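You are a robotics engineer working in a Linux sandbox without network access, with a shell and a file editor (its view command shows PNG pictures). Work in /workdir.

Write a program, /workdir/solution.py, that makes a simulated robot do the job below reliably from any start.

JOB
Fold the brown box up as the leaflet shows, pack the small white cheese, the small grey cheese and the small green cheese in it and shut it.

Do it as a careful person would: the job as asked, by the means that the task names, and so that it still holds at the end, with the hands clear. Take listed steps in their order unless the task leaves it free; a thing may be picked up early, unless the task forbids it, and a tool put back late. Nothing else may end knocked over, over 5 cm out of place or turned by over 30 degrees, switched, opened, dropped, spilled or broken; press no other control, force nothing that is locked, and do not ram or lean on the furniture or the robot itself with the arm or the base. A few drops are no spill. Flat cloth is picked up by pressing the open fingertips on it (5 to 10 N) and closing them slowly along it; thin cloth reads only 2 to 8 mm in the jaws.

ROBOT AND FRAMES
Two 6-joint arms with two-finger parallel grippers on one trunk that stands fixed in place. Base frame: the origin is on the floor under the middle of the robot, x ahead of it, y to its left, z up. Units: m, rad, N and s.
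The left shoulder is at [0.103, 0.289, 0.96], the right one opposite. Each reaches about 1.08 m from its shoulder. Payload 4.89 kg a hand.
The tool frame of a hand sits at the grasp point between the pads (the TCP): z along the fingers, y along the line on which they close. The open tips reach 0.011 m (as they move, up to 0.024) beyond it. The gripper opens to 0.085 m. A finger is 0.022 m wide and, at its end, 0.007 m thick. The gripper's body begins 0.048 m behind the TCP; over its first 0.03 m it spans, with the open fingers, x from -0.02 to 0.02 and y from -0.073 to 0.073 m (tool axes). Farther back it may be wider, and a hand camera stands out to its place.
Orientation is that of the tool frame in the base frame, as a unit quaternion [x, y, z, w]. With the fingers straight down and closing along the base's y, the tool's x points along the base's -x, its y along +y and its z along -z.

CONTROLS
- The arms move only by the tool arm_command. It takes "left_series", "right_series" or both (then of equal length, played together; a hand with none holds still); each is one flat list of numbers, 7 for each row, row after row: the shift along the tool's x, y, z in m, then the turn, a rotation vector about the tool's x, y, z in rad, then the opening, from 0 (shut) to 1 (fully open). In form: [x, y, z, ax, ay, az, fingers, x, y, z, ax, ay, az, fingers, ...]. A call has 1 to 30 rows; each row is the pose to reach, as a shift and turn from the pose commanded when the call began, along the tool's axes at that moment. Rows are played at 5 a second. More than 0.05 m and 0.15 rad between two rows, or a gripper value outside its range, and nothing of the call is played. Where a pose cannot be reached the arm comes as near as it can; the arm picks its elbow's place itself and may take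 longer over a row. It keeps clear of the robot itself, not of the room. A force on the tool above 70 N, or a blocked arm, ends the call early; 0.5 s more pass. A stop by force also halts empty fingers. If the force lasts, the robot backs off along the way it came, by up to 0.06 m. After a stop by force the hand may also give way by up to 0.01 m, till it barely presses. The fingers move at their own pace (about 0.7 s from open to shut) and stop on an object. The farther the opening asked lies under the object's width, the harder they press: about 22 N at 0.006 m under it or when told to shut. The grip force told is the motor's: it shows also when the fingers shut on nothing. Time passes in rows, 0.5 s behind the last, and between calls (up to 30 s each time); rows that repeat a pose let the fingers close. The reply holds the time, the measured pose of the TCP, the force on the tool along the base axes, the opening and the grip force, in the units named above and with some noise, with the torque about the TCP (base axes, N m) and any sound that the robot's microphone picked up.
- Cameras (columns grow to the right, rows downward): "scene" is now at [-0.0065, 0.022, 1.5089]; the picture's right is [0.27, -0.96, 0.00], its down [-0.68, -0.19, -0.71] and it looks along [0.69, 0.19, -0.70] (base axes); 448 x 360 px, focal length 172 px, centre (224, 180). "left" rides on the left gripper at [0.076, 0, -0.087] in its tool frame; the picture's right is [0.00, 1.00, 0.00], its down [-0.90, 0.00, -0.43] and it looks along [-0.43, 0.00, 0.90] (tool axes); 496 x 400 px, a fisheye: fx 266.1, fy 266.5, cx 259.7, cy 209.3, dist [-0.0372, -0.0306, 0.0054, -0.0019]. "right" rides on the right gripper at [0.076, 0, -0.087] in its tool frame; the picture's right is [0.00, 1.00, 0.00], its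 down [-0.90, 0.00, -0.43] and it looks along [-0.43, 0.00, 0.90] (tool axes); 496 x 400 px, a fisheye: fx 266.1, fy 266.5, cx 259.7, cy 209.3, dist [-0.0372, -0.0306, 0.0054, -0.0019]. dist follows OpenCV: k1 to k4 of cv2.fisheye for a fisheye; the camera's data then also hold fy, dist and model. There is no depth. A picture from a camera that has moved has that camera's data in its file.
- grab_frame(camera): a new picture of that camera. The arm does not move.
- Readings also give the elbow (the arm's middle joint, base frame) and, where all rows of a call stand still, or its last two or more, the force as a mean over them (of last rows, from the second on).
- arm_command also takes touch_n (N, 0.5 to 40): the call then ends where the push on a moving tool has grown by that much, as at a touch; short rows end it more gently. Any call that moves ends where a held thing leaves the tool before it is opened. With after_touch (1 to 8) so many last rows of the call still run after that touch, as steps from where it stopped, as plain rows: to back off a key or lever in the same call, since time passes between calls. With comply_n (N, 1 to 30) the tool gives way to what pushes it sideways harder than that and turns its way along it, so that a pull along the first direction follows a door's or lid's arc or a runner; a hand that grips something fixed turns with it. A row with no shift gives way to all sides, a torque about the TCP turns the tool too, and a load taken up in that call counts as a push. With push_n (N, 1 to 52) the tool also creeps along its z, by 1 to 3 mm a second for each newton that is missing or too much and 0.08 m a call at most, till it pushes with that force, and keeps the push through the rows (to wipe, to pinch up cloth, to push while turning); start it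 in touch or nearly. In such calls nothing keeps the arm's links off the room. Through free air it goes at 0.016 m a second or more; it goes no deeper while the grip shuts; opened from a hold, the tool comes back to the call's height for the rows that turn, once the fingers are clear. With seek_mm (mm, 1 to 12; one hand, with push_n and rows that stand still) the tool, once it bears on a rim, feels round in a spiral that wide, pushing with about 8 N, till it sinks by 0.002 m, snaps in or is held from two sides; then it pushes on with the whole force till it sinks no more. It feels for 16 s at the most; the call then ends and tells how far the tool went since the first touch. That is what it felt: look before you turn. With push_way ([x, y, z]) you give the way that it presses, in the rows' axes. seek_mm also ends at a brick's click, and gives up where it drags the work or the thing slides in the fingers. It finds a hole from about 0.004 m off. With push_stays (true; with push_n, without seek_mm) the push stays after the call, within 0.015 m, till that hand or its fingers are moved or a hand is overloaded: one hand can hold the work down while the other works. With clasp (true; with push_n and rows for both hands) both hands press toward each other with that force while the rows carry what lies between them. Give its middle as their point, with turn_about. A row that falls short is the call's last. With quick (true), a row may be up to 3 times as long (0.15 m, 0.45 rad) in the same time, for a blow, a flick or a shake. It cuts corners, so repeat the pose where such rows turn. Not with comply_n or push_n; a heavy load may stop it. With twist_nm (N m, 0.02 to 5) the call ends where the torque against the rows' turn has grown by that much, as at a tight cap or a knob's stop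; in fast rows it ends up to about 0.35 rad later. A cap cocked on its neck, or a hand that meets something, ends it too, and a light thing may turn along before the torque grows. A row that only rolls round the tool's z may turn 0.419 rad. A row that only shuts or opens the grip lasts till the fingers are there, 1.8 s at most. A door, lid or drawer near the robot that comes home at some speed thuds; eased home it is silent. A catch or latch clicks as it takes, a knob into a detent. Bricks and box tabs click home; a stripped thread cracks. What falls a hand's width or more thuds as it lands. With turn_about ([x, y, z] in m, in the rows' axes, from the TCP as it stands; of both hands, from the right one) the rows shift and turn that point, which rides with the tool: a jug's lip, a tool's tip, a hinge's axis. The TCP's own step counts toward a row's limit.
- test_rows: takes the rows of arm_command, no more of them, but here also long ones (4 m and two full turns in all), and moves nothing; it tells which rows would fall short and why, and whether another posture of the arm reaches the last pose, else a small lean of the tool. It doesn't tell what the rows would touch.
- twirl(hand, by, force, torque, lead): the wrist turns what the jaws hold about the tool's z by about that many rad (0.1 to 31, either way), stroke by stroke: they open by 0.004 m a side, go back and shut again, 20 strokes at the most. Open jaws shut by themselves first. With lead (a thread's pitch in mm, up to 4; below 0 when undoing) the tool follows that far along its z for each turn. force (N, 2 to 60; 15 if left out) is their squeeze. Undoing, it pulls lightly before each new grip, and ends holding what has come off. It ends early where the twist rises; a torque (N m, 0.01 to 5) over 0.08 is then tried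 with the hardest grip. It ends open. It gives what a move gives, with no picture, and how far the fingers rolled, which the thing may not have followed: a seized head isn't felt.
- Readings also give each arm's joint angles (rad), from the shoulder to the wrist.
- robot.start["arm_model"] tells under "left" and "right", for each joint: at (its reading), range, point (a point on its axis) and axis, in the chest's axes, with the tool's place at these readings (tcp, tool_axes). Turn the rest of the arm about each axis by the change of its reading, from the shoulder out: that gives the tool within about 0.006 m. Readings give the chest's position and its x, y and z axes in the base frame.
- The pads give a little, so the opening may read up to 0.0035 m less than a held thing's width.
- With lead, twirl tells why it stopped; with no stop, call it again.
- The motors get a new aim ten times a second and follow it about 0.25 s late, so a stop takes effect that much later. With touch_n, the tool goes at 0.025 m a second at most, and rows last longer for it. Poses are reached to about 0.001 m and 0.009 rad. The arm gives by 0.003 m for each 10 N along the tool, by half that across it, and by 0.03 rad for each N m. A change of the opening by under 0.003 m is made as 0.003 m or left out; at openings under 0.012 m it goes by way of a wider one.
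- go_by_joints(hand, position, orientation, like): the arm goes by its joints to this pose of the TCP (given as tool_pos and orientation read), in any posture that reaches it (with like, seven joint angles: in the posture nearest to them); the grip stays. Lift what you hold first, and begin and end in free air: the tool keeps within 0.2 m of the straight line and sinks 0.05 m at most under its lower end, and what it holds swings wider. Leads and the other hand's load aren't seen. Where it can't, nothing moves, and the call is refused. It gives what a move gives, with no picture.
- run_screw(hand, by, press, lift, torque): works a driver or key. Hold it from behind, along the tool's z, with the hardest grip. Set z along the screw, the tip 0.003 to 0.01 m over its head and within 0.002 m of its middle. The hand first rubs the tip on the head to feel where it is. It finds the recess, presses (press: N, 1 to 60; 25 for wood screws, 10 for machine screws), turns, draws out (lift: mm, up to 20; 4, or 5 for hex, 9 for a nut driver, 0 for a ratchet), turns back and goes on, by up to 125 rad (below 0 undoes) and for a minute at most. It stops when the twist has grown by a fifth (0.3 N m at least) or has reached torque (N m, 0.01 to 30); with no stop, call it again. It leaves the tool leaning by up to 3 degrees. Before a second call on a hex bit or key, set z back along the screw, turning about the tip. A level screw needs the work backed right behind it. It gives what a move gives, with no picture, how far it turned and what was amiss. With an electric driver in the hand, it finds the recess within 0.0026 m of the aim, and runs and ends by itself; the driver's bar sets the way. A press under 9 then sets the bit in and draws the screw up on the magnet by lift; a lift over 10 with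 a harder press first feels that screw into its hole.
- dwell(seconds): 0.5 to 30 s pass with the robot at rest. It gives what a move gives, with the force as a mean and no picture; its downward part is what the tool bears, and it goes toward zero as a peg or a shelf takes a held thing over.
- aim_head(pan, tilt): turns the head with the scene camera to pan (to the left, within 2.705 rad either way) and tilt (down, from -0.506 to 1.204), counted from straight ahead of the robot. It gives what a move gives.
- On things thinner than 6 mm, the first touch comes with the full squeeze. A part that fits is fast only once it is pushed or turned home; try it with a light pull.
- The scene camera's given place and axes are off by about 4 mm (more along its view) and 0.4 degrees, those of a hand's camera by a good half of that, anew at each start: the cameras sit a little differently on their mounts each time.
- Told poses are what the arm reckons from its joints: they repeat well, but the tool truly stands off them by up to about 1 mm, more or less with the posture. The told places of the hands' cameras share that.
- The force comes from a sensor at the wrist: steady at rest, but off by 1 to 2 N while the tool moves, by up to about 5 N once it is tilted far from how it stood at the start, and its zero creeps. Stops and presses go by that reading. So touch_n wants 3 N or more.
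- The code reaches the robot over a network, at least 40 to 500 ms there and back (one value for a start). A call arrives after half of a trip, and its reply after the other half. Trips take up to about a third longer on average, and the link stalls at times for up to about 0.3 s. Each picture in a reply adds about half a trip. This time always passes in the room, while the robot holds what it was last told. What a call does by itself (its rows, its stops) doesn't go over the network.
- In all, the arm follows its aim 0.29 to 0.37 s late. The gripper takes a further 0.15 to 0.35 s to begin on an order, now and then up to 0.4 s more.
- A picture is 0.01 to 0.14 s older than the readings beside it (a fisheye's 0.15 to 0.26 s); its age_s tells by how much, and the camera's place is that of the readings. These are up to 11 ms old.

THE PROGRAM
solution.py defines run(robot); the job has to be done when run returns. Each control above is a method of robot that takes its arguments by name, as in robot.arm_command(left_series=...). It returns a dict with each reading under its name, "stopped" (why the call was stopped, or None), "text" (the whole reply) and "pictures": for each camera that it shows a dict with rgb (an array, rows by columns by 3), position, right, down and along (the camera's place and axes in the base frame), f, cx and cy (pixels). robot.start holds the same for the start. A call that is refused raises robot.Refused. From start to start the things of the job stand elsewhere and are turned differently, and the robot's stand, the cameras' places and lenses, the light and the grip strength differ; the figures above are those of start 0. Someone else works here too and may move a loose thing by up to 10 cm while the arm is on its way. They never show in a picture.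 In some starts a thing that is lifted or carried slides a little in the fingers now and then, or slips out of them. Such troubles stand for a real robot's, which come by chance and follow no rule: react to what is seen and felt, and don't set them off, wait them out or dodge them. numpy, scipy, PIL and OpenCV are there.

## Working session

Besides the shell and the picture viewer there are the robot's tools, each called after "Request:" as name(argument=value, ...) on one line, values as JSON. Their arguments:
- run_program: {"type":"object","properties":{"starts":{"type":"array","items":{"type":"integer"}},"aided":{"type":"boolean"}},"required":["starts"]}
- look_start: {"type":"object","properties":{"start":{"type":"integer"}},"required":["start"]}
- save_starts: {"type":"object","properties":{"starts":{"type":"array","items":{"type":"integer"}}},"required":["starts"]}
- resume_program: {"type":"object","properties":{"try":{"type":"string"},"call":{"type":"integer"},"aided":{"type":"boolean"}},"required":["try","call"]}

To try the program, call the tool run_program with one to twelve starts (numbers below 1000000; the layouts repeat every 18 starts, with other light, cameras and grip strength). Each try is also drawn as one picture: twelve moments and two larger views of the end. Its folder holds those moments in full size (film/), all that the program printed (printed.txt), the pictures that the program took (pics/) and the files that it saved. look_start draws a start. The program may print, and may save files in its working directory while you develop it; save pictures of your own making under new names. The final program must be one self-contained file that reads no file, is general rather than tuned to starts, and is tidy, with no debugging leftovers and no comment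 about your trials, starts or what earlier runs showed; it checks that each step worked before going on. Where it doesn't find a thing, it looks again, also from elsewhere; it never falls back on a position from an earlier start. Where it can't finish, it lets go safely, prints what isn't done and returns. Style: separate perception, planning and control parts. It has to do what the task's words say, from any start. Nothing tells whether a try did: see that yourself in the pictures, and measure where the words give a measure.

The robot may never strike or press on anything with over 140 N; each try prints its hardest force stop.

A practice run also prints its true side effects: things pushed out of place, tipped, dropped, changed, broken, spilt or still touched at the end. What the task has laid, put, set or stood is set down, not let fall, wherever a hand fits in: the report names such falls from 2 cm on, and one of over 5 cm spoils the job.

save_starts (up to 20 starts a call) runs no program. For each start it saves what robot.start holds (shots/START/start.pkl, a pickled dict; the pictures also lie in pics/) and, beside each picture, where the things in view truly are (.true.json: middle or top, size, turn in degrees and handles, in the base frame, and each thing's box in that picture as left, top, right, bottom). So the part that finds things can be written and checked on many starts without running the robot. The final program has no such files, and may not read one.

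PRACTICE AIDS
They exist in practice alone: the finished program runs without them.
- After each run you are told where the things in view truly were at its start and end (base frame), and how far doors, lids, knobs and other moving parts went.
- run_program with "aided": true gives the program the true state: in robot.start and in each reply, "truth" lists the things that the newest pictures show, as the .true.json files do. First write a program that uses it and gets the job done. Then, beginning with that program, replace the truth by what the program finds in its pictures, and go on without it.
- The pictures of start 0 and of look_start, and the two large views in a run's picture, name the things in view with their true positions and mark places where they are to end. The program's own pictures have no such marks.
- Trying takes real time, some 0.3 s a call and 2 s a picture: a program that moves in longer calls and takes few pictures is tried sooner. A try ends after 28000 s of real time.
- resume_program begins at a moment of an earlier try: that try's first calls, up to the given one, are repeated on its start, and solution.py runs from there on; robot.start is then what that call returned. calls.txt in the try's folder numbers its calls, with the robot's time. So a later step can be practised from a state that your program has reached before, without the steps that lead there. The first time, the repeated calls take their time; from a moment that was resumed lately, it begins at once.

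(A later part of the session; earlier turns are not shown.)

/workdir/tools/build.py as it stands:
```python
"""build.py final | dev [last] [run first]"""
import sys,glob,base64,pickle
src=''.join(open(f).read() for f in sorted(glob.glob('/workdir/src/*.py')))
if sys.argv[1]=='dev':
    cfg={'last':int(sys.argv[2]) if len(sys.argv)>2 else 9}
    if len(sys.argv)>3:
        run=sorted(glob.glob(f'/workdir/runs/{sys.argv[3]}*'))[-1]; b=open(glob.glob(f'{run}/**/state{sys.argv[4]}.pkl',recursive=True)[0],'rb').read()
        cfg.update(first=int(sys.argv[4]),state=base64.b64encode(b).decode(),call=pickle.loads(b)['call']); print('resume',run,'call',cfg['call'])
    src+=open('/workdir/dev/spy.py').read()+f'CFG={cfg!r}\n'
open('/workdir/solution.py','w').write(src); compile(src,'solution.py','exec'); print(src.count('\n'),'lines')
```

```bash
cd /workdir && python3 tools/build.py final && wc solution.py && sed -n 1,420p solution.py
```

```text
1347 lines
 1347  8048 65099 solution.py
"""Fold a roll-end carton from its flat blank, pack three cheeses in it and shut it.

One hand holds the card down while the other folds. Card springs back, so each crease is bent past its final
angle. The hand cameras find the box anew after every fold and check that the fold has stayed.

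Lengths in a Frame are millimetres, in the base frame metres; angles are degrees unless they are headings.
"""
import re

import cv2
import numpy as np
from scipy.optimize import least_squares
from scipy.spatial.transform import Rotation as Rot

# ---------------------------------------------------------------- geometry

TABLE = 0.740
HANDS = ('left', 'right')
ARM_BASES = {'left': np.array([0.06, 0.42]), 'right': np.array([0.06, -0.42])}
PAD_WIDE, PAD_THICK, OPEN = 11.0, 7.0, 85.0
CHEESES = ('white', 'grey', 'green')
CHEESE_RADIUS, CHEESE_TOP = 27.0, 18.5

CARD, SKIN = 3.0, 1.5
SIDE_CREASE, SIDE_EDGE = 86.5, 134.7
FRONT_CREASE, TOP_CREASE, INNER_CREASE, FRONT_END = -81.5, -131.0, -138.0, -187.5
BACK_CREASE, LID_CREASE, FLAP_CREASE, LID_END = 82.0, 131.0, 283.3, 323.7
WING_CREASE, WING_EDGE = 82.0, 123.4
NEAR, FAR = 1, -1
NAMES = {NEAR: 'near', FAR: 'far'}
TO_ROBOT, TO_LID, TO_FRONT = (1, 0, 0), (0, 1, 0), (0, -1, 0)
UP = np.array([0, 0, 1.0])


class Trouble(Exception):
    """A step did not work."""


def unit(v):
    v = np.asarray(v, float)
    return v / np.linalg.norm(v)


def cos(degrees):
    return np.cos(np.radians(degrees))


def sin(degrees):
    return np.sin(np.radians(degrees))


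def ray(degrees):
    return np.stack([cos(degrees), sin(degrees)], -1)


def lean(x=0.0, y=0.0):
    """Direction from the fingertips to a hand that leans so many degrees toward +X and +Y."""
    return unit([sin(x) * cos(y), sin(y) * cos(x), cos(x) * cos(y)])


def tool_axes(z, x):
    z, x = unit(z), np.asarray(x, float)
    x = unit(x - z * (x @ z))
    return np.column_stack([x, np.cross(z, x), z])


def tip_reach(gap):
    """How far the fingertips stand beyond the TCP at this opening."""
    return np.sqrt(57.5 ** 2 - (gap / 2 - 5.7) ** 2) - 33.0


def mesh(reach, pitch):
    """Square grid of (X, Y) round the origin; columns run along X."""
    steps = np.arange(-round(reach / pitch), round(reach / pitch) + 1) * float(pitch)
    return np.stack(np.meshgrid(steps, steps), -1)


def raised(points, height):
    points = np.asarray(points, float)
    return np.concatenate([points, np.full(points.shape[:-1] + (1,), float(height))], -1)


class Frame:
    """Millimetre frame on the table: Y along the heading (to the lid), X across it (to the robot), Z up."""

    def __init__(self, x, y, heading, mirrored=None):
        self.x, self.y, self.heading = x, y, heading
        self.mirrored = np.sin(heading) > 0 if mirrored is None else mirrored
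        self.front, self.rear = HANDS[::-1] if self.mirrored else HANDS
        along = np.array([np.cos(heading), np.sin(heading), 0.0])
        across = np.array([along[1], -along[0], 0.0]) * (-1 if self.mirrored else 1)
        self.axes = np.column_stack([across, along, [0, 0, 1.0]])
        self.origin = np.array([x, y, TABLE])

    def world(self, points):
        return self.origin + np.asarray(points, float) @ self.axes.T * 1e-3

    def local(self, points):
        return (np.asarray(points, float) - self.origin) @ self.axes * 1e3

    def moved(self, X, Y, turn):
        """This frame shifted, and turned from its X toward its Y."""
        x, y, _ = self.world([X, Y, 0])
        return Frame(x, y, self.heading + np.radians(-turn if self.mirrored else turn), self.mirrored)

    def turn_to(self, other):
        return (other.heading - self.heading + np.pi) % (2 * np.pi) - np.pi

    def pose(self, point, body=(0, 0, 1), camera=TO_ROBOT, gap=0.0, at=(0, 0)):
        """Tool pose (TCP, axes, opening) that puts a spot of the fingertips' plane (at: tool x, y) on a point."""
        axes = tool_axes(-np.asarray(body, float), camera)
        tcp = np.asarray(point, float) - axes @ [at[0], at[1], tip_reach(gap)]
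        return self.world(tcp), tool_axes(self.axes @ axes[:, 2], self.axes @ axes[:, 0]), gap


def frame_at(place):
    """Frame at a place on the table with its X straight back toward the robot."""
    return Frame(place[0], place[1], -np.pi / 2)


def blank_panels():
    """Every panel of the flat blank: its parent, a point of its crease, the way out from it, and its outline."""
    def band(*rows):
        return [(s * half, Y) for half, Y in rows for s in (1, -1)]

    panels = {
        'base': (None, (0, 0), (0, 1), band((SIDE_CREASE, FRONT_CREASE), (SIDE_CREASE, BACK_CREASE))),
        'front wall': ('base', (0, FRONT_CREASE), (0, -1), band((86.5, FRONT_CREASE), (86.5, TOP_CREASE))),
        'wall top': ('front wall', (0, TOP_CREASE), (0, -1), band((84, TOP_CREASE), (84, INNER_CREASE))),
        'inner wall': ('wall top', (0, INNER_CREASE), (0, -1), band((83, INNER_CREASE), (80.5, -185))),
        'back wall': ('base', (0, BACK_CREASE), (0, 1), band((86.5, BACK_CREASE), (86.5, LID_CREASE))),
        'lid': ('back wall', (0, LID_CREASE), (0, 1), band((WING_CREASE, LID_CREASE), (WING_CREASE, FLAP_CREASE))),
        'flap': ('lid', (0, FLAP_CREASE), (0, 1), band((75, FLAP_CREASE), (64, LID_END)))}
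    for s, name in NAMES.items():
        def half(*points):
            return [(s * X, Y) for X, Y in points]

        side = f'{name} side'
        panels[side] = ('base', (s * SIDE_CREASE, 0), (s, 0),
                        half((SIDE_CREASE, -79), (SIDE_EDGE, -79), (SIDE_EDGE, 79), (SIDE_CREASE, 79)))
        for end, which, tip in ((-1, 'front', 138), (1, 'back', 133)):
            panels[f'{name} {which} ear'] = (side, (0, end * 79), (0, end), half(
                (88.5, end * 79), (133, end * 79), (133, end * (tip - 18)), (123, end * tip), (88.5, end * tip)))
        panels[f'{name} wing'] = ('lid', (s * WING_CREASE, 0), (s, 0), half(
            (WING_CREASE, 137), (98, 143), (107, 153), (116, 168), (WING_EDGE, 182), (WING_EDGE, 261),
            (WING_CREASE, 277)))
        panels[f'{name} tab'] = ('inner wall', (0, -185), (0, -1),
                                 half((31, -185), (63, -185), (63, FRONT_END), (31, FRONT_END)))
    return panels


PANELS = blank_panels()


def panel_corners(angles):
    """Corners of both faces of every panel, in the box's frame, with the creases bent by these angles."""
    placed, corners = {None: (np.eye(3), np.zeros(3))}, {}
    for name, (parent, root, out, outline) in PANELS.items():
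        turn, shift = placed[parent]
        crease = np.array([*root, SKIN])
        bend = Rot.from_rotvec(np.radians(angles.get(name, 0)) * np.array([out[1], -out[0], 0])).as_matrix()
        placed[name] = turn, shift = turn @ bend, turn @ (crease - bend @ crease) + shift
        corners[name] = np.vstack([raised(outline, 0), raised(outline, CARD)]) @ turn.T + shift
    return corners


# ---------------------------------------------------------------- perception

# For each cheese: the mix of log colours in which it stands out, by how much at the least, and the height of
# its outline on the camera's side (the white one's flank is like the table, so only its top shows).
CHEESE_LOOKS = {'white': ((0, 0.3, 0.7), 0.10, CHEESE_TOP), 'grey': ((-1.5, 0, 1), 0.16, 1),
                'green': ((-1, 2, -1), 0.2, 1)}
CLEAR_SCORES = {'white': 0.85, 'grey': 0.65, 'green': 0.65}
MOUNT_SLACK = np.array([2.3e-3] * 3 + [4e-3] * 3)


class View:
    """One picture of a hand camera. mount corrects the camera's told place and axes."""

    def __init__(self, hand, picture, mount, table=None):
        self.hand, self.picture, self.mount, self.table = hand, picture, mount, table
        told = np.column_stack([picture[key] for key in ('right', 'down', 'along')])
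        self.axes = Rot.from_matrix(told).as_matrix()
        self.log_rgb = np.log(cv2.GaussianBlur(picture['rgb'].astype(np.float32), (0, 0), 0.7) + 4)

    @property
    def place(self):
        return np.array(self.picture['position']) + self.axes @ self.mount[:3]

    def pixels(self, points):
        seen = (points - self.place) @ self.axes @ Rot.from_rotvec(self.mount[3:]).as_matrix()
        off_axis = np.hypot(seen[..., 0], seen[..., 1]) + 1e-12
        angle = np.arctan2(off_axis, seen[..., 2])
        bent = angle * np.polyval([*self.picture['dist'][::-1], 1], angle ** 2)
        scale = np.where(angle < 1.0, bent, 9) / off_axis
        return seen[..., :2] * scale[..., None] * [self.picture['f'], self.picture['fy']] + [
            self.picture['cx'], self.picture['cy']]

    def colours(self, points):
        """Log colours at points in space; NaN outside the picture."""
        spots = self.pixels(points).astype(np.float32).reshape(len(points), -1, 2)
        found = cv2.remap(self.log_rgb, spots, None, cv2.INTER_LINEAR, borderValue=(np.nan,) * 3)
        return found.reshape(points.shape)

    def wood(self):
        """Log colour of the bare table top."""
        places = raised(mesh(0.35, 0.01) + self.place[:2], TABLE)
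        seen, x = self.colours(places), places[..., 0]
        shown = self.table.holds(places, 15) & np.isfinite(seen[..., 1])
        seen = seen[shown & (x <= max(self.table.front + 0.33, np.percentile(x[shown], 30)))]
        seen = seen[seen[:, 1] > np.percentile(seen[:, 1], 85) - 0.7]
        brown = seen[:, 0] - seen[:, 2]
        return np.median(seen[brown < np.percentile(brown, 15) + 0.14], axis=0)

    def cardness(self, places):
        """What hides places on the table: 1 for card, -1 for nothing, NaN where that cannot be told."""
        colours = self.colours(places) - self.wood()
        brown = colours[..., 0] - colours[..., 2]
        hand = (colours[..., 1] < -0.85) & (brown < 0.2)
        return np.where(self.table.holds(places, 4) & ~hand, np.clip(brown / 0.16 - 1, -1, 1), np.nan)


class Table:
    """The table top's front, left and right edges, found where the dark floor ends."""

    def __init__(self, views):
        across = np.arange(-0.15, 0.15, 0.005)
        self.front = max(self.edge(view, [(x, view.place[1]) for x in np.arange(0.8, 0.45, -0.002)], across, (0, 1))
                         for view in views)
        self.left, self.right = (
            self.edge(view, [(self.front + 0.09, y) for y in view.place[1] + way * np.arange(0, 0.45, 0.002)],
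                      across / 3, (1, 0)) for view, way in zip(views, (1, -1)))

    @staticmethod
    def edge(view, line, offsets, sideways):
        """The coordinate along a line at which the picture turns dark, or the last one seen if it does not."""
        line = np.array(line)
        strip = view.colours(raised(line[:, None] + offsets[:, None] * sideways, TABLE))[..., 1]
        seen = np.isfinite(strip).mean(axis=1) > 0.6
        line, bright = line[seen], np.nanpercentile(strip[seen], 60, axis=1)
        drops = [bright[k - 12:k].mean() - bright[k:k + 12].mean() for k in range(12, len(bright) - 11)]
        best = np.argmax(drops)
        return line[best + 12 if drops[best] > 0.5 else -1] @ sideways[::-1]

    def holds(self, places, margin):
        x, y, margin = places[..., 0], places[..., 1], margin * 1e-3
        return (x > self.front + margin) & (y < self.left - margin) & (y > self.right + margin)


def cast(view, box, points):
    """Where points (in the box's frame) appear on the table as the camera sees them."""
    eye = box.local(view.place)
    return eye[:2] + (points[..., :2] - eye[:2]) * eye[2] / np.maximum(eye[2] - points[..., 2:], 20)


def silhouette(view, box, corners, reach, pitch):
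    """The cells of mesh(reach, pitch) that the box hides."""
    half = round(reach / pitch)
    mask = np.zeros((2 * half + 1,) * 2, np.uint8)
    for points in corners.values():
        cells = np.round((cast(view, box, points) / pitch + half) * 16).astype(np.int32)
        cv2.fillConvexPoly(mask, cv2.convexHull(cells), 1, shift=4)
    return mask.astype(np.float32)


def search_box(views, guess, angles, reach, swing):
    """The pose round a guess at which the box's silhouette covers the most card."""
    size, pitch, best = 372, 4, (-np.inf, guess)
    maps = [np.nan_to_num(view.cardness(guess.world(raised(mesh(size + reach, pitch), 0)))).astype(np.float32)
            for view in views]
    corners = panel_corners(angles)
    for turn in np.arange(-swing, swing + 1, 2.0):
        spin = Rot.from_euler('z', turn, degrees=True).as_matrix()
        turned = {name: points @ spin.T for name, points in corners.items()}
        scores = sum(cv2.matchTemplate(card, silhouette(view, guess, turned, size, pitch), cv2.TM_CCORR)
                     for view, card in zip(views, maps))
        if scores.max() > best[0]:
            best = scores.max(), guess.moved(*mesh(reach, pitch).reshape(-1, 2)[scores.argmax()], turn)
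    return best[1]


def outline(view, box, corners, panels):
    """Points of some panels that lie on the box's silhouette, and the silhouette's outward normals there."""
    hulls = {name: points[cv2.convexHull(cast(view, box, points).astype(np.float32), returnPoints=False)[:, 0]]
             for name, points in corners.items()}
    points, normals = [], []
    for name in panels:
        for a, b in zip(hulls[name], np.roll(hulls[name], -1, axis=0)):
            run = cast(view, box, b) - cast(view, box, a)
            length = np.linalg.norm(run)
            for along in np.arange(3, length - 2, 4.0):
                points.append(a + (b - a) * along / length)
                normals.append([run[1] / length, -run[0] / length])
    points, normals = np.array(points), np.array(normals)
    probes = cast(view, box, points) + np.array([0.7, 3, 7])[:, None, None] * normals
    free = np.ones(len(points), bool)
    for hull in hulls.values():
        hull = cast(view, box, hull)
        runs, offsets = np.roll(hull, -1, axis=0) - hull, probes[..., None, :] - hull
        free &= ~(runs[:, 0] * offsets[..., 1] > runs[:, 1] * offsets[..., 0]).all(axis=-1).any(axis=0)
    return points[free], normals[free]


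def edge_marks(view, box, corners, panels, span):
    """Outline points paired with the card edges seen near them: point, pixel, and mm outward per pixel."""
    points, normals = outline(view, box, corners, panels)
    feet, offsets = cast(view, box, points), np.arange(-span - 3, span + 3.1, 0.5)
    card = view.cardness(box.world(raised(feet[:, None] + offsets[:, None] * normals[:, None], 0)))
    windows = np.lib.stride_tricks.sliding_window_view(card, 13, axis=1)
    steps = windows[..., :6].mean(axis=-1) - windows[..., 7:].mean(axis=-1)
    visible = np.isfinite(steps[:, steps.shape[1] // 2])
    steps = np.nan_to_num(steps)
    peaks = steps.argmax(axis=1)
    weights = np.maximum(steps - 0.7 * steps.max(axis=1, keepdims=True), 0) + 1e-9
    weights *= abs(np.arange(steps.shape[1]) - peaks[:, None]) <= 6
    edges = feet + (weights @ offsets[6:-6] / weights.sum(axis=1))[:, None] * normals
    found = visible & (steps.max(axis=1) > 0.6)
    pixel, outward, onward = (view.pixels(box.world(raised(edges + shift, 0)))[found]
                              for shift in (0, normals, normals[:, ::-1] * [1, -1]))
    scale = np.linalg.inv(np.stack([outward - pixel, onward - pixel], -1))[:, 0]
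    return (points[found], pixel, scale), visible.sum()


def fit_box(views, box, angles, panels, calibrate=False):
    """Refine the box's pose on the edges of the given panels. None if too few of them are where they belong.

    With calibrate the cameras' mounts are fitted too, which takes views from differently turned hands.
    """
    corners = panel_corners(angles)
    mounts = list({view.hand: view.mount for view in views}.values()) if calibrate else []
    before = np.array(mounts)
    for span in (12, 6, 3):
        marks, visible = zip(*(edge_marks(view, box, corners, panels, span) for view in views))

        def misses(values):
            for mount, slack in zip(mounts, values[3:].reshape(-1, 6)):
                mount[:] = slack * MOUNT_SLACK
            pose = box.moved(*values[:3])
            return np.concatenate([((view.pixels(pose.world(points)) - pixel) * scale).sum(axis=1)
                                   for view, (points, pixel, scale) in zip(views, marks)])

        def costs(values):
            miss = misses(values)
            return np.concatenate([miss / np.sqrt(1 + (miss / (span / 3)) ** 2), values[:3] * 0.05, values[3:] * 2])

        values = least_squares(costs, np.concatenate([np.zeros(3), *(m / MOUNT_SLACK for m in mounts)])).x
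        agreed = (abs(misses(values)) < 2.5).sum()
        box = box.moved(*values[:3])
    if agreed > max(40, 0.5 * sum(visible)):
        return box
    for mount, told in zip(mounts, before):
        mount[:] = told
    return None


def likeliest(views, box, angles, states):
    """The first of the states (angles of some creases) whose silhouette covers about the most card."""
    reach, pitch = 372, 2
    maps = [np.nan_to_num(view.cardness(box.world(raised(mesh(reach, pitch), 0)))) for view in views]

    def covered(state):
        corners = panel_corners({**angles, **state})
        return sum((card * silhouette(view, box, corners, reach, pitch)).sum() for view, card in zip(views, maps))

    scores = np.array([covered(state) for state in states])
    return states[np.argmax(scores > scores.max() - 15)]


def rim_scores(view, kind, centres):
    """How clearly a cheese's outline shows round each of the centres: about 1 for a cheese, 0 for none."""
    channel, least, near_rim = CHEESE_LOOKS[kind]
    ways = ray(np.arange(0, 360, 18.0)) * 1e-3
    facing = (view.place[:2] - centres) @ ways.T > 0
    heights = TABLE + np.where(facing, near_rim, CHEESE_TOP)[..., None] * 1e-3
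    inner, outer = (view.colours(np.concatenate([centres[:, None] + radius * ways, heights], -1)) @ channel
                    for radius in (CHEESE_RADIUS - 3, CHEESE_RADIUS + 3))
    return np.nan_to_num(np.tanh((inner - outer) / least), nan=-0.3).mean(axis=1)


def looks_like(view, kind, centre):
    patch = view.colours(raised(centre + mesh(0.014, 0.002), TABLE + CHEESE_TOP * 1e-3)).reshape(-1, 3) - view.wood()
    red, green, blue = patch.mean(axis=0)
    greenness = 2 * green - red - blue
    if not patch[:, 1].std() < 0.2:
        return False
    if kind == 'green':
        return greenness > 0.18 and green > -0.9
    if kind == 'grey':
        return greenness < 0.15 and -0.3 < red - blue < 0.03 and -0.95 < green < -0.13
    return greenness < 0.18 and -0.22 < red - blue < 0.13 and green > -0.25


def sightings(view, kind, centres):
    """Score and place of every spot among the centres that looks like this cheese."""
    centres = centres[np.linalg.norm(centres - view.place[:2], axis=1) < 0.55]
    scores = np.zeros(len(centres))
    for first in range(0, len(centres), 10000):
        scores[first:first + 10000] = rim_scores(view, kind, centres[first:first + 10000])
    while (scores > 0.4).any():
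        rough = centres[scores.argmax()]
        scores[np.linalg.norm(centres - rough, axis=1) < 0.03] = 0
        close = (rough + mesh(6, 0.5) * 1e-3).reshape(-1, 2)
        fine = rim_scores(view, kind, close)
        centre = np.average(close, axis=0, weights=np.maximum(fine - fine.max() + 0.08, 0))
        if fine.max() > 0.55 and looks_like(view, kind, centre):
            yield fine.max(), centre


def find_cheese(views, kind, near, reach, taken, missed=(), doubtful=False):
    """Where a cheese lies within reach (mm) of a place, other than at the places taken; None if nowhere.

    Sightings count less at places where a cheese was missed before. Unclear ones count only with doubtful.
    """
    def count(place, others):
        return sum(np.linalg.norm(place - other) < 0.03 for other in others)

    table, centres = views[0].table, (near + mesh(reach, 4) * 1e-3).reshape(-1, 2)
    centres = centres[table.holds(centres, 0) & (centres[:, 0] < table.front + 0.55)]
    found = [(score - 0.4 * count(place, missed), np.linalg.norm(place - view.place[:2]), place)
             for view in views for score, place in sightings(view, kind, centres) if not count(place, taken)]
```

```bash
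cd /workdir && sed -n 420,900p solution.py
```

```text
             for view in views for score, place in sightings(view, kind, centres) if not count(place, taken)]
    found = [(score - 0.5 * distance, place) for score, distance, place in found
             if doubtful or score > CLEAR_SCORES[kind]]
    return max(found, key=lambda sighting: sighting[0])[1] if found else None


def covered_places(views):
    """The places on the table, 10 mm apart, that none of the pictures shows as bare wood."""
    table = views[0].table
    places = raised(mesh(0.8, 0.01) + (table.front, 0), TABLE)
    bare = np.zeros(places.shape[:2], bool)
    for view in views:
        red, green, blue = np.moveaxis(view.colours(places) - view.wood(), -1, 0)
        bare |= (abs(green + 0.1) < 0.4) & (abs(red - blue) < 0.13) & (abs(2 * green - red - blue) < 0.13)
    covered = cv2.morphologyEx((~bare).astype(np.uint8), cv2.MORPH_OPEN, np.ones((3, 3))) > 0
    return places[covered & table.holds(places, 20)][:, :2]


# ---------------------------------------------------------------- planning

EASY_REACH, FAIR_REACH, FULL_REACH = 0.945, 1.04, 1.06
TILTS = (EASY_REACH, 0.98, 1.003, 1.022, 1.036, 1.048, FULL_REACH), (12, 20, 25, 30, 34, 38, 42)
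SLIDING_AREA, FOLDING_AREA = ((-145, -225), (145, 360)), ((-175, -225), (175, 470))
BOX_SPOTS = (((-38, -10), TO_ROBOT), ((38, -10), TO_ROBOT), ((0, 42), TO_FRONT), ((0, -38), TO_FRONT),
             ((-48, 14), TO_ROBOT), ((48, 14), TO_ROBOT), ((-48, -12), TO_ROBOT), ((48, -12), TO_ROBOT),
             ((-20, 45), TO_FRONT), ((20, 45), TO_FRONT), ((0, 0), TO_ROBOT))


def reach(hand, places):
    return np.linalg.norm(np.asarray(places)[..., :2] - ARM_BASES[hand], axis=-1)


def work_place(box, table):
    """Where the blank is folded: square to the robot, where both hands reach all of it."""
    x = np.clip(table.front + 0.16, 0.72, 0.75)
    if box.mirrored:
        return Frame(x, min(0.10, table.left - 0.35), np.pi / 2)
    return Frame(x, max(-0.10, table.right + 0.35), -np.pi / 2)


def slide(box, goal):
    """The frames, some 15 mm apart, that the blank passes on its way to the goal."""
    turn = box.turn_to(goal)
    count = int(np.ceil((np.linalg.norm(goal.origin - box.origin) + 0.33 * abs(turn)) / 0.015)) + 1
    return [Frame(*(box.origin + (goal.origin - box.origin) * t)[:2], box.heading + turn * t, box.mirrored)
            for t in np.linspace(0, 1, count + 1)]


def room(places, frames, area):
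    """How far (mm) places on the table lie outside an area of each of the frames."""
    spots = np.array([frame.local(raised(places, TABLE))[..., :2] for frame in frames])
    return np.linalg.norm(spots - np.clip(spots, *area), axis=-1).min(axis=0)


def out_of_way(places, box, goal, margin):
    return np.minimum(room(places, slide(box, goal), SLIDING_AREA),
                      room(places, [goal], FOLDING_AREA)) > CHEESE_RADIUS + margin


def apart(places, others, distance):
    """Which of the places lie farther than a distance from all the others."""
    others = np.reshape(list(others), (-1, 2))
    return (np.linalg.norm(places[:, None] - others, axis=-1) > distance).all(axis=1)


def next_shift(cheeses, box, goal, table, clutter, within):
    """A cheese that is in the way or not within reach of the hand that packs, the hand to shift it, and where to.

    None if all lie as well as they can.
    """
    for kind in sorted(cheeses, key=lambda kind: reach(box.front, cheeses[kind])):
        place = cheeses[kind]
        if out_of_way(place, box, goal, 0) and reach(box.front, place) < within:
            continue
        hand = box.front if reach(box.front, place) < FAIR_REACH else min(HANDS, key=lambda hand: reach(hand, place))
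        if reach(hand, place) > FULL_REACH:
            raise Trouble(f'the {kind} cheese is out of reach')
        spots = (mesh(0.8, 0.01) + (table.front, 0)).reshape(-1, 2)
        spots = spots[table.holds(spots, 50) & (spots[:, 0] < table.front + 0.33)]
        spots = spots[(reach(hand, spots) < FAIR_REACH - 0.02) & (room(spots, [box], SLIDING_AREA) > 35)
                      & apart(spots, (cheeses[other] for other in cheeses if other != kind), 0.095)
                      & apart(spots, clutter, 0.08)]
        if not len(spots):
            raise Trouble(f'there is no free place for the {kind} cheese')
        beyond = np.maximum(reach(box.front, spots) - EASY_REACH + 0.02, 0)
        costs = (np.linalg.norm(spots - place, axis=1) + 0.5 * (beyond > 0) + 3 * beyond
                 + 2 * ~out_of_way(spots, box, goal, 15) + 2 * ~out_of_way(spots, box, goal, 3))
        if np.linalg.norm(spots[costs.argmin()] - place) > 0.015:
            return kind, hand, spots[costs.argmin()]
    return None


def fingers_fit(place, camera, others):
    """Whether open fingers fit round a cheese, clear of the others, with the camera on this side."""
    fingers = place + np.outer((-0.04, 0.04), (-camera[1], camera[0]))
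    return apart(fingers, others, (CHEESE_RADIUS + 9) * 1e-3).all()


def grip_side(hand, place, others):
    """The side that the hand leans to at a cheese on the table: toward its arm, or as near to that as fits."""
    home = np.degrees(np.arctan2(*(ARM_BASES[hand] - place)[::-1]))
    sides = ray(home + np.array([0, 20, -20, 40, -40, 60, -60]))
    return next((side for side in sides if fingers_fit(place, side, others)), sides[0])


def grip_tilt(hand, *places):
    """How far a hand has to tilt toward its arm to reach all these places."""
    return np.interp(reach(hand, places).max(), *TILTS)


def cheese_pose(place, side, tilt, up, gap):
    """Jaws round a cheese, tilted to their camera's side; shut on it, their lowest corner is so far up."""
    frame = frame_at(place)
    side = np.array([*side, 0]) @ frame.axes
    tcp, axes, _ = frame.pose(UP * up + sin(tilt) * (PAD_WIDE * UP - 6 * side), side * sin(tilt) + UP * cos(tilt),
                              side, 2 * CHEESE_RADIUS - 2)
    return tcp, axes, gap


def box_spot(box, packed):
    """A free spot in the box and the side for the hand's camera there."""
    for spot, camera in BOX_SPOTS:
        place, side = box.world((*spot, 0))[:2], (box.axes @ camera)[:2]
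        if fingers_fit(place, side, packed) and apart(place[None], packed, 0.057):
            return place, side
    raise Trouble('there is no room left in the box')


def in_box(place, box):
    return room(place, [box], ((-64, -56), (64, 60))) == 0


def lookout(hand, frame, point, camera=TO_ROBOT, tilt=6):
    """A pose from which the hand's camera looks down, drawn back toward its arm if that is needed."""
    tcp, axes, gap = frame.pose(point, np.array(camera) * sin(tilt) + UP * cos(tilt), camera, OPEN)
    tcp[:2] += (ARM_BASES[hand] - tcp[:2]) * max(0, 1 - 0.84 / reach(hand, tcp))
    return tcp, axes, gap


def survey_poses(x, y):
    return {hand: lookout(hand, frame_at((x, way * y)), (0, 0, 240), tilt=12) for hand, way in zip(HANDS, (1, -1))}


def parking_pose(hand):
    return lookout(hand, frame_at(ARM_BASES[hand] + (0.45, 0)), (0, 0, 240))


def inspection_pose(box, hand, camera):
    return lookout(hand, box, 20 * np.array(camera) + (0, -120 if hand == box.front else 200, 215), camera)


def clasp_pose(box, hand, out, up):
    """Open jaws set across one end of the flat blank, so far out from its edge."""
    end, edge = (-1, FRONT_END) if hand == box.front else (1, LID_END)
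    return box.pose((0, edge + end * out, up), lean(0, 4 * end), (0, -end, 0), OPEN, at=(PAD_WIDE, 0))


class Hinge:
    """A crease seen from its end: 'out' runs along the flat panel to its free edge, 'up' from the table."""

    def __init__(self, box, root, out, length, camera=TO_ROBOT):
        self.box, self.root, self.out = box, np.array(root, float), np.array(out, float)
        self.length, self.camera = length, camera
        self.leading = -self.out @ tool_axes(-UP, camera)[:, :2] * [PAD_WIDE, PAD_THICK]

    def pose(self, out, up, tilt=0.0):
        """Shut fingers with their leading lower edge at (out, up), the hand tilted outward."""
        return self.box.pose(self.root + self.out * out + UP * up, self.out * sin(tilt) + UP * cos(tilt),
                             self.camera, at=self.leading)

    def spot(self, tip):
        """(out, up) of the leading lower edge of upright shut fingers with their tips at this point."""
        offset = self.box.local(tip) - self.root
        return offset @ self.out - abs(self.leading).sum(), offset[2]

    def shifted(self, out, up):
        return Hinge(self.box, self.root + self.out * out + UP * up, self.out, self.length, self.camera)


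def pad_spot(length, angle, tilt, lever, squeeze, lap):
    """(out, up) of a tilted pad's lower edge that carries a panel first by its edge, then by its face."""
    under, flush = np.array([0, SKIN]) + SKIN * ray(angle - 90), 90 - tilt
    if angle < flush:
        return under + (length - squeeze) * ray(angle) - lap * ray(flush)
    return under + np.interp(angle, [flush, flush + 35], [length - lap, lever]) * ray(angle) - squeeze * ray(angle - 90)


def panel_pose(hinge, angle, lever, full_tilt):
    """Shut fingers that have swung a panel up to this angle."""
    tilt = np.interp(angle, [30, 140], [0, full_tilt])
    out, up = pad_spot(hinge.length, angle, tilt, lever, np.interp(angle, [0, 25, 45, 65], [7, 6, 3, 1.5]),
                       np.interp(angle, [45, 75], [4, 8]))
    return hinge.pose(out, max(up, 0), tilt)


def ear_pose(box, side, end, upright, angle, clear=0, lift=0):
    """Shut fingers behind an ear at this angle, on a side that stands at the angle upright."""
    up, inward = np.array([side * cos(upright), 0, sin(upright)]), np.array([-side * sin(upright), 0, cos(upright)])
    out = np.array([0, end, 0])
    along, behind = cos(angle) * out + sin(angle) * inward, sin(angle) * out - cos(angle) * inward
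    stand = SKIN + abs(behind[:2]) @ [PAD_WIDE, PAD_THICK] + clear
    X, Y, Z = (side * SIDE_CREASE, end * 79, SKIN) + 10 * up + 37 * along + stand * behind
    return box.pose((X, Y, max(Z, 12) + lift), lean(0, 5 * end))


def inner_wall_pose(hinge, angle, lever, down=0):
    """Shut fingers behind the inner wall; the narrow wall top next to it gives a little too."""
    out, up = (-3.5, SKIN) + 7 * ray(14) + lever * ray(angle) + SKIN * ray(angle - 90)
    return hinge.pose(out, up - down)


def wall_jaws(hinge, out, up, tilt, gap=OPEN, aside=0, X=40):
    """Jaws across the front wall: the outer pad's lower edge at (out, up), the hand tilted outward and aside."""
    return hinge.box.pose(hinge.root + hinge.out * out + (X, 0, up), lean(aside, -tilt), TO_ROBOT, gap, at=(0, gap / 2))


def front_wall_pose(hinge, angle):
    """Open jaws whose outer finger has swung the front wall up to this angle."""
    tilt = np.interp(angle, [30, 90], [8, 25])
    spot = pad_spot(58, angle, tilt, 46, np.interp(angle, [25, 45, 65, 90], [6, 3, 1.5, 0]),
                    np.interp(angle, [45, 70], [3, 8]))
    return wall_jaws(hinge, *spot, tilt)


def wall_top_pose(hinge, up, out=-3.5, tilt=0):
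    """Shut fingers over the top of the rolled wall, leaning away from the jaws that clamp it."""
    return hinge.box.pose(hinge.root + hinge.out * out + (-42, 0, up), lean(-11.5, tilt), TO_LID)


def on_lid(angle, along):
    """(Y, Z) on the outside of the lid, which points at this angle from the top of the upright back wall."""
    return (BACK_CREASE, 51) + along * ray(angle) + SKIN * ray(angle - 90)


def rear_jaws(box, spot, tilt, back=PAD_THICK):
    """Open jaws in line with the lid's swing, the tip of the leading finger at a spot (Y, Z)."""
    return box.pose((0, *spot), lean(0, tilt), TO_ROBOT, OPEN, at=(0, OPEN / 2 + back))


def lid_pusher(box, radius, angle):
    """The rear jaws behind the open lid, at this radius and angle from the back wall's foot."""
    return rear_jaws(box, (BACK_CREASE, 0) + radius * ray(angle), np.interp(angle, [50, 90], [45, 35]))


def lid_straddle(box, angle, slack=1):
    """The rear jaws astride the back corner: one finger presses the lid, the other backs the wall."""
    tilt = np.interp(angle, [150, 180], [35, 22])
    Y = BACK_CREASE + SKIN + slack - OPEN * cos(tilt)
    return rear_jaws(box, on_lid(angle, (BACK_CREASE - Y + SKIN * sin(angle)) / -cos(angle)), tilt, 0)


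def front_jaws(box, Y, Z, tilt=33):
    """Open jaws side by side across the box, their leading lower edge at (Y, Z)."""
    return box.pose((0, Y, Z), lean(0, -tilt), TO_FRONT, OPEN, at=(-PAD_WIDE, 0))


def flap_guide(box, lid, flap, tilt, press):
    """The front jaws on the outside of the flap, with the lid and the flap at these angles."""
    spot = (BACK_CREASE, 51) + 152 * ray(lid) + 24 * ray(lid + flap) + (SKIN - press) * ray(lid + flap - 90)
    return front_jaws(box, *spot, tilt)


# ---------------------------------------------------------------- control

DOWN = np.diag([-1.0, 1.0, -1.0])
ROW_SHIFT, ROW_TURN, ROWS = 45.0, 0.122, 30
SHORTFALL = 0.012
HOLDING_FORCE = 1.3


def to_wrist(axes):
    """Tilt (two numbers) and roll of a tool against straight down; blending these never winds the wrist up."""
    axis = np.cross(DOWN[:, 2], axes[:, 2])
    tilt = axis * np.arctan2(np.linalg.norm(axis), -axes[2, 2]) / max(np.linalg.norm(axis), 1e-9)
    level = Rot.from_rotvec(-tilt).as_matrix() @ axes @ DOWN
    return np.array([tilt[0], tilt[1], np.arctan2(level[1, 0], level[0, 0])])


def from_wrist(wrist):
    return (Rot.from_rotvec([wrist[0], wrist[1], 0]) * Rot.from_rotvec([0, 0, wrist[2]])).as_matrix() @ DOWN


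def row_count(start, end, step):
    shift, turn = np.linalg.norm(end[0] - start[0]) * 1e3, np.linalg.norm(to_wrist(end[1]) - to_wrist(start[1]))
    return int(np.ceil(max(shift / step, turn / ROW_TURN, 1) - 1e-6))


def blend(start, end, share):
    wrist = to_wrist(start[1]) * (1 - share) + to_wrist(end[1]) * share
    return start[0] * (1 - share) + end[0] * share, from_wrist(wrist), end[2]


class Arms:
    """Moves the hands through poses (TCP, axes, opening in mm) and keeps the newest readings."""

    def __init__(self, robot):
        self.robot, self.reading, self.clicks = robot, robot.start, 0
        self.aim = {hand: (*self.measured(hand), min(OPEN, self.gap(hand))) for hand in HANDS}

    def measured(self, hand):
        return (np.array(self.reading[f'{hand}_tool_pos']),
                Rot.from_quat(self.reading[f'{hand}_orientation']).as_matrix())

    def gap(self, hand):
        return self.reading[f'{hand}_finger_gap'] * 1e3

    def grip_force(self, hand):
        return self.reading[f'{hand}_finger_force']

    def force(self, hand):
        return np.array(self.reading[f'{hand}_ft_force'])

    def tip(self, hand):
        tcp, axes = self.measured(hand)
        return tcp + axes[:, 2] * tip_reach(self.gap(hand)) * 1e-3

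    def resync(self, *hands):
        """Rows count from the commanded pose; with no load on a hand, that is the measured one."""
        for hand in hands:
            self.aim[hand] = (*self.measured(hand), self.aim[hand][2])

    def rows(self, paths, step):
        """Cut the hands' paths into rows that reach each of their poses together."""
        paths = {hand: [self.aim[hand], *(path if isinstance(path, list) else [path])] for hand, path in paths.items()}
        rows = {hand: [] for hand in paths}
        for k in range(1, max(map(len, paths.values()))):
            legs = {hand: (path[:k][-1], path[:k + 1][-1]) for hand, path in paths.items()}
            count = max(row_count(*leg, step) for leg in legs.values())
            for hand, leg in legs.items():
                rows[hand] += [blend(*leg, share) for share in np.arange(1, count + 1) / count]
        return rows

    def series(self, hand, poses):
        start, axes, _ = self.aim[hand]
        return [float(value) for tcp, turned, gap in poses for value in (
            *(axes.T @ (tcp - start)), *Rot.from_matrix(axes.T @ turned).as_rotvec(), gap / OPEN)]

    def note(self, reading):
        self.reading = reading
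        self.clicks += reading['text'].count('click')

    def move(self, paths, step=ROW_SHIFT, **options):
        """Play a pose or a list of poses for each hand. True if the touch asked for ended the move.

        The move goes on after a row that falls only a little short, and after a held thing has left the jaws.
        """
        rows = self.rows(paths, step)
        while any(rows.values()):
            self.note(self.robot.arm_command(
                **{f'{hand}_series': self.series(hand, poses[:ROWS]) for hand, poses in rows.items()}, **options))
            self.aim.update({hand: poses[:ROWS][-1] for hand, poses in rows.items()})
            stopped = self.reading['stopped'] or ''
            short = re.search(r'row (\d+):.*short by ([\d.]+) m', self.reading['text'])
            let_go = re.search(r'row (\d+).*left the tool', stopped)
            if stopped or short:
                self.resync(*rows)
            if 'as much as was asked' in stopped:
                return True
            if stopped and 'left the tool' not in stopped:
                raise Trouble(stopped)
            if short and float(short[2]) > SHORTFALL:
                raise Trouble('a pose is out of reach')
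            played = int(short[1]) if short else int(let_go[1]) - 1 if let_go else ROWS
            rows = self.rows({hand: poses[played:] for hand, poses in rows.items()}, step)
        return False

    def stay(self, hand, rows, gap=None, **options):
        tcp, axes, asked = self.aim[hand]
        self.move({hand: [(tcp, axes, asked if gap is None else gap)] * rows}, **options)

    def lift(self, hand, height):
        self.resync(hand)
        tcp, axes, gap = self.aim[hand]
        self.move({hand: (tcp + UP * height * 1e-3, axes, gap)})
        self.resync(hand)

    def set_down(self, hand):
        """Lower a hand until what it holds stands on something."""
        tcp, axes, gap = self.aim[hand]
        height = self.tip(hand)[2] - abs(axes[2, 0]) * PAD_WIDE * 1e-3 - TABLE
        self.move({hand: (tcp - UP * (height - 0.002), axes, gap)}, touch_n=3)

    def withdraw(self, hand):
        """Let go of whatever the jaws hold and back the hand out along its fingers. False if it is blocked."""
        try:
            self.resync(hand)
            if self.grip_force(hand) > HOLDING_FORCE and self.gap(hand) > 2:
                if abs(self.gap(hand) - 2 * CHEESE_RADIUS) < 6:
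                    self.set_down(hand)
                self.stay(hand, 3, gap=min(OPEN, self.gap(hand) + 14))
            tcp, axes, gap = self.aim[hand]
            if tcp[2] < TABLE + 0.2:
                self.move({hand: (tcp + UP * 0.03 - axes[:, 2] * 0.08, axes, gap)})
            self.resync(hand)
            return True
        except (Trouble, self.robot.Refused):
            return False

    def dwell(self, seconds):
        self.note(self.robot.dwell(seconds=seconds))


def hold_down(arms, box, hand, spot, body, camera, force):
    """Press the card onto the table with shut fingers; the push stays until the hand is moved."""
    arms.move({hand: [box.pose((*spot, up), body, camera) for up in (90, 12)]})
    arms.resync(hand)
    arms.move({hand: box.pose((*spot, -3), body, camera)}, touch_n=4)
    way = unit([*0.2 * unit(ARM_BASES[hand] - arms.tip(hand)[:2]), -1])
    arms.stay(hand, 6, push_n=force, push_stays=True, push_way=(way @ arms.aim[hand][1]).tolist())


def slide_blank(arms, box, goal):
    """Clasp the flat blank between its ends and slide it over the table."""
    arms.move({hand: [clasp_pose(box, hand, 9, up) for up in (70, 9)] for hand in HANDS})
    arms.resync(*HANDS)
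    floor = {}
    for hand in HANDS:
        arms.move({hand: clasp_pose(box, hand, 9, -3)}, touch_n=3)
        floor[hand] = box.local(arms.tip(hand))[2]
    free = arms.force(box.rear) - arms.force(box.front)
    arms.move({hand: [clasp_pose(box, hand, out, floor[hand]) for out in (7, -2.8)] for hand in HANDS}, step=5)
    clasped = (arms.force(box.rear) - arms.force(box.front) - free) @ box.axes[:, 1] > 5
    if not clasped:
        raise Trouble('the blank is not between the hands')
    arms.move({hand: [clasp_pose(frame, hand, -2.8, floor[hand]) for frame in slide(box, goal)] for hand in HANDS})
    arms.move({hand: [clasp_pose(goal, hand, 9, floor[hand] + up) for up in (1, 90)] for hand in HANDS})


def feel_hinge(arms, hand, hinge):
    """The hinge as it truly lies, found by touching the table and then the flat panel's free edge."""
    arms.move({hand: [hinge.pose(hinge.length + 7, up) for up in (75, 8)]})
    arms.resync(hand)
    arms.move({hand: hinge.pose(hinge.length + 7, -2.5)}, touch_n=3)
    floor = hinge.spot(arms.tip(hand))[1]
    arms.move({hand: hinge.pose(hinge.length + 5, floor - 0.3)})
    if not arms.move({hand: hinge.pose(hinge.length - 7, floor - 0.3)}, touch_n=7):
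        raise Trouble('the edge of the card is not where it was seen')
    return hinge.shifted(hinge.spot(arms.tip(hand))[0] - hinge.length, floor)


def pry(arms, hand, hinge, angles):
    """Lift a flat panel a little by friction on its edge, so that it stays off the table. Gives the felt hinge."""
    for squeeze in (9, 10.5, 12):
        felt, radius = feel_hinge(arms, hand, hinge), hinge.length - squeeze
        arms.move({hand: [felt.pose(radius, -0.6)] + [felt.pose(*radius * ray(angle)) for angle in angles]})
        pressed = arms.force(hand)
        arms.move({hand: [felt.pose(felt.length + 5, up) for up in (16, 1)]})
        if (pressed - arms.force(hand)) @ hinge.box.axes @ hinge.out > 3:
            return felt
    raise Trouble('the card does not lift')


def get_behind(arms, hand, hinge, flat, angles=(13, 26, 37)):
    """Bring the fingers down at a panel's free edge, which is off the table afterwards. Gives the hinge."""
    if flat:
        return pry(arms, hand, hinge, angles)
    arms.move({hand: [hinge.pose(hinge.length + 7, up) for up in (75, 3)]})
    return hinge


def raise_panel(arms, hand, hinge, flat, top, lever, tilt, seconds):
    """Swing a panel up to the angle top, keep it there for a moment, and let it spring back."""
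    hinge = get_behind(arms, hand, hinge, flat)
    angles = (5, 18, 31, 44, 54, 62, *range(70, top - 5, 12), top)
    arms.move({hand: [panel_pose(hinge, angle, lever, tilt) for angle in angles]})
    if seconds:
        arms.dwell(seconds)
    arms.move({hand: [panel_pose(hinge, angle, lever, tilt) for angle in (top - 20, top - 40)]
               + [hinge.pose(32, 38, tilt / 2), hinge.pose(32, 90)]})


def raise_side(arms, box, side, flat):
    if side == FAR:
        hand, holder, Y, tilt, hold = box.rear, box.front, 25, 8, ((58, 25), lean(30), TO_ROBOT)
    else:
        hand, holder, Y, tilt, hold = box.front, box.rear, 0, 25, ((-42, 10), lean(-4, 22), (1, 1.2, 0))
    hinge = Hinge(box, (side * SIDE_CREASE, Y, 0), (side, 0, 0), SIDE_EDGE - SIDE_CREASE)
    arms.move({hand: hinge.pose(55, 90), holder: box.pose((*hold[0], 90), *hold[1:])})
    hold_down(arms, box, holder, *hold, 35)
    raise_panel(arms, hand, hinge, flat, 159, 33, tilt, 4)
    arms.lift(holder, 85)
```

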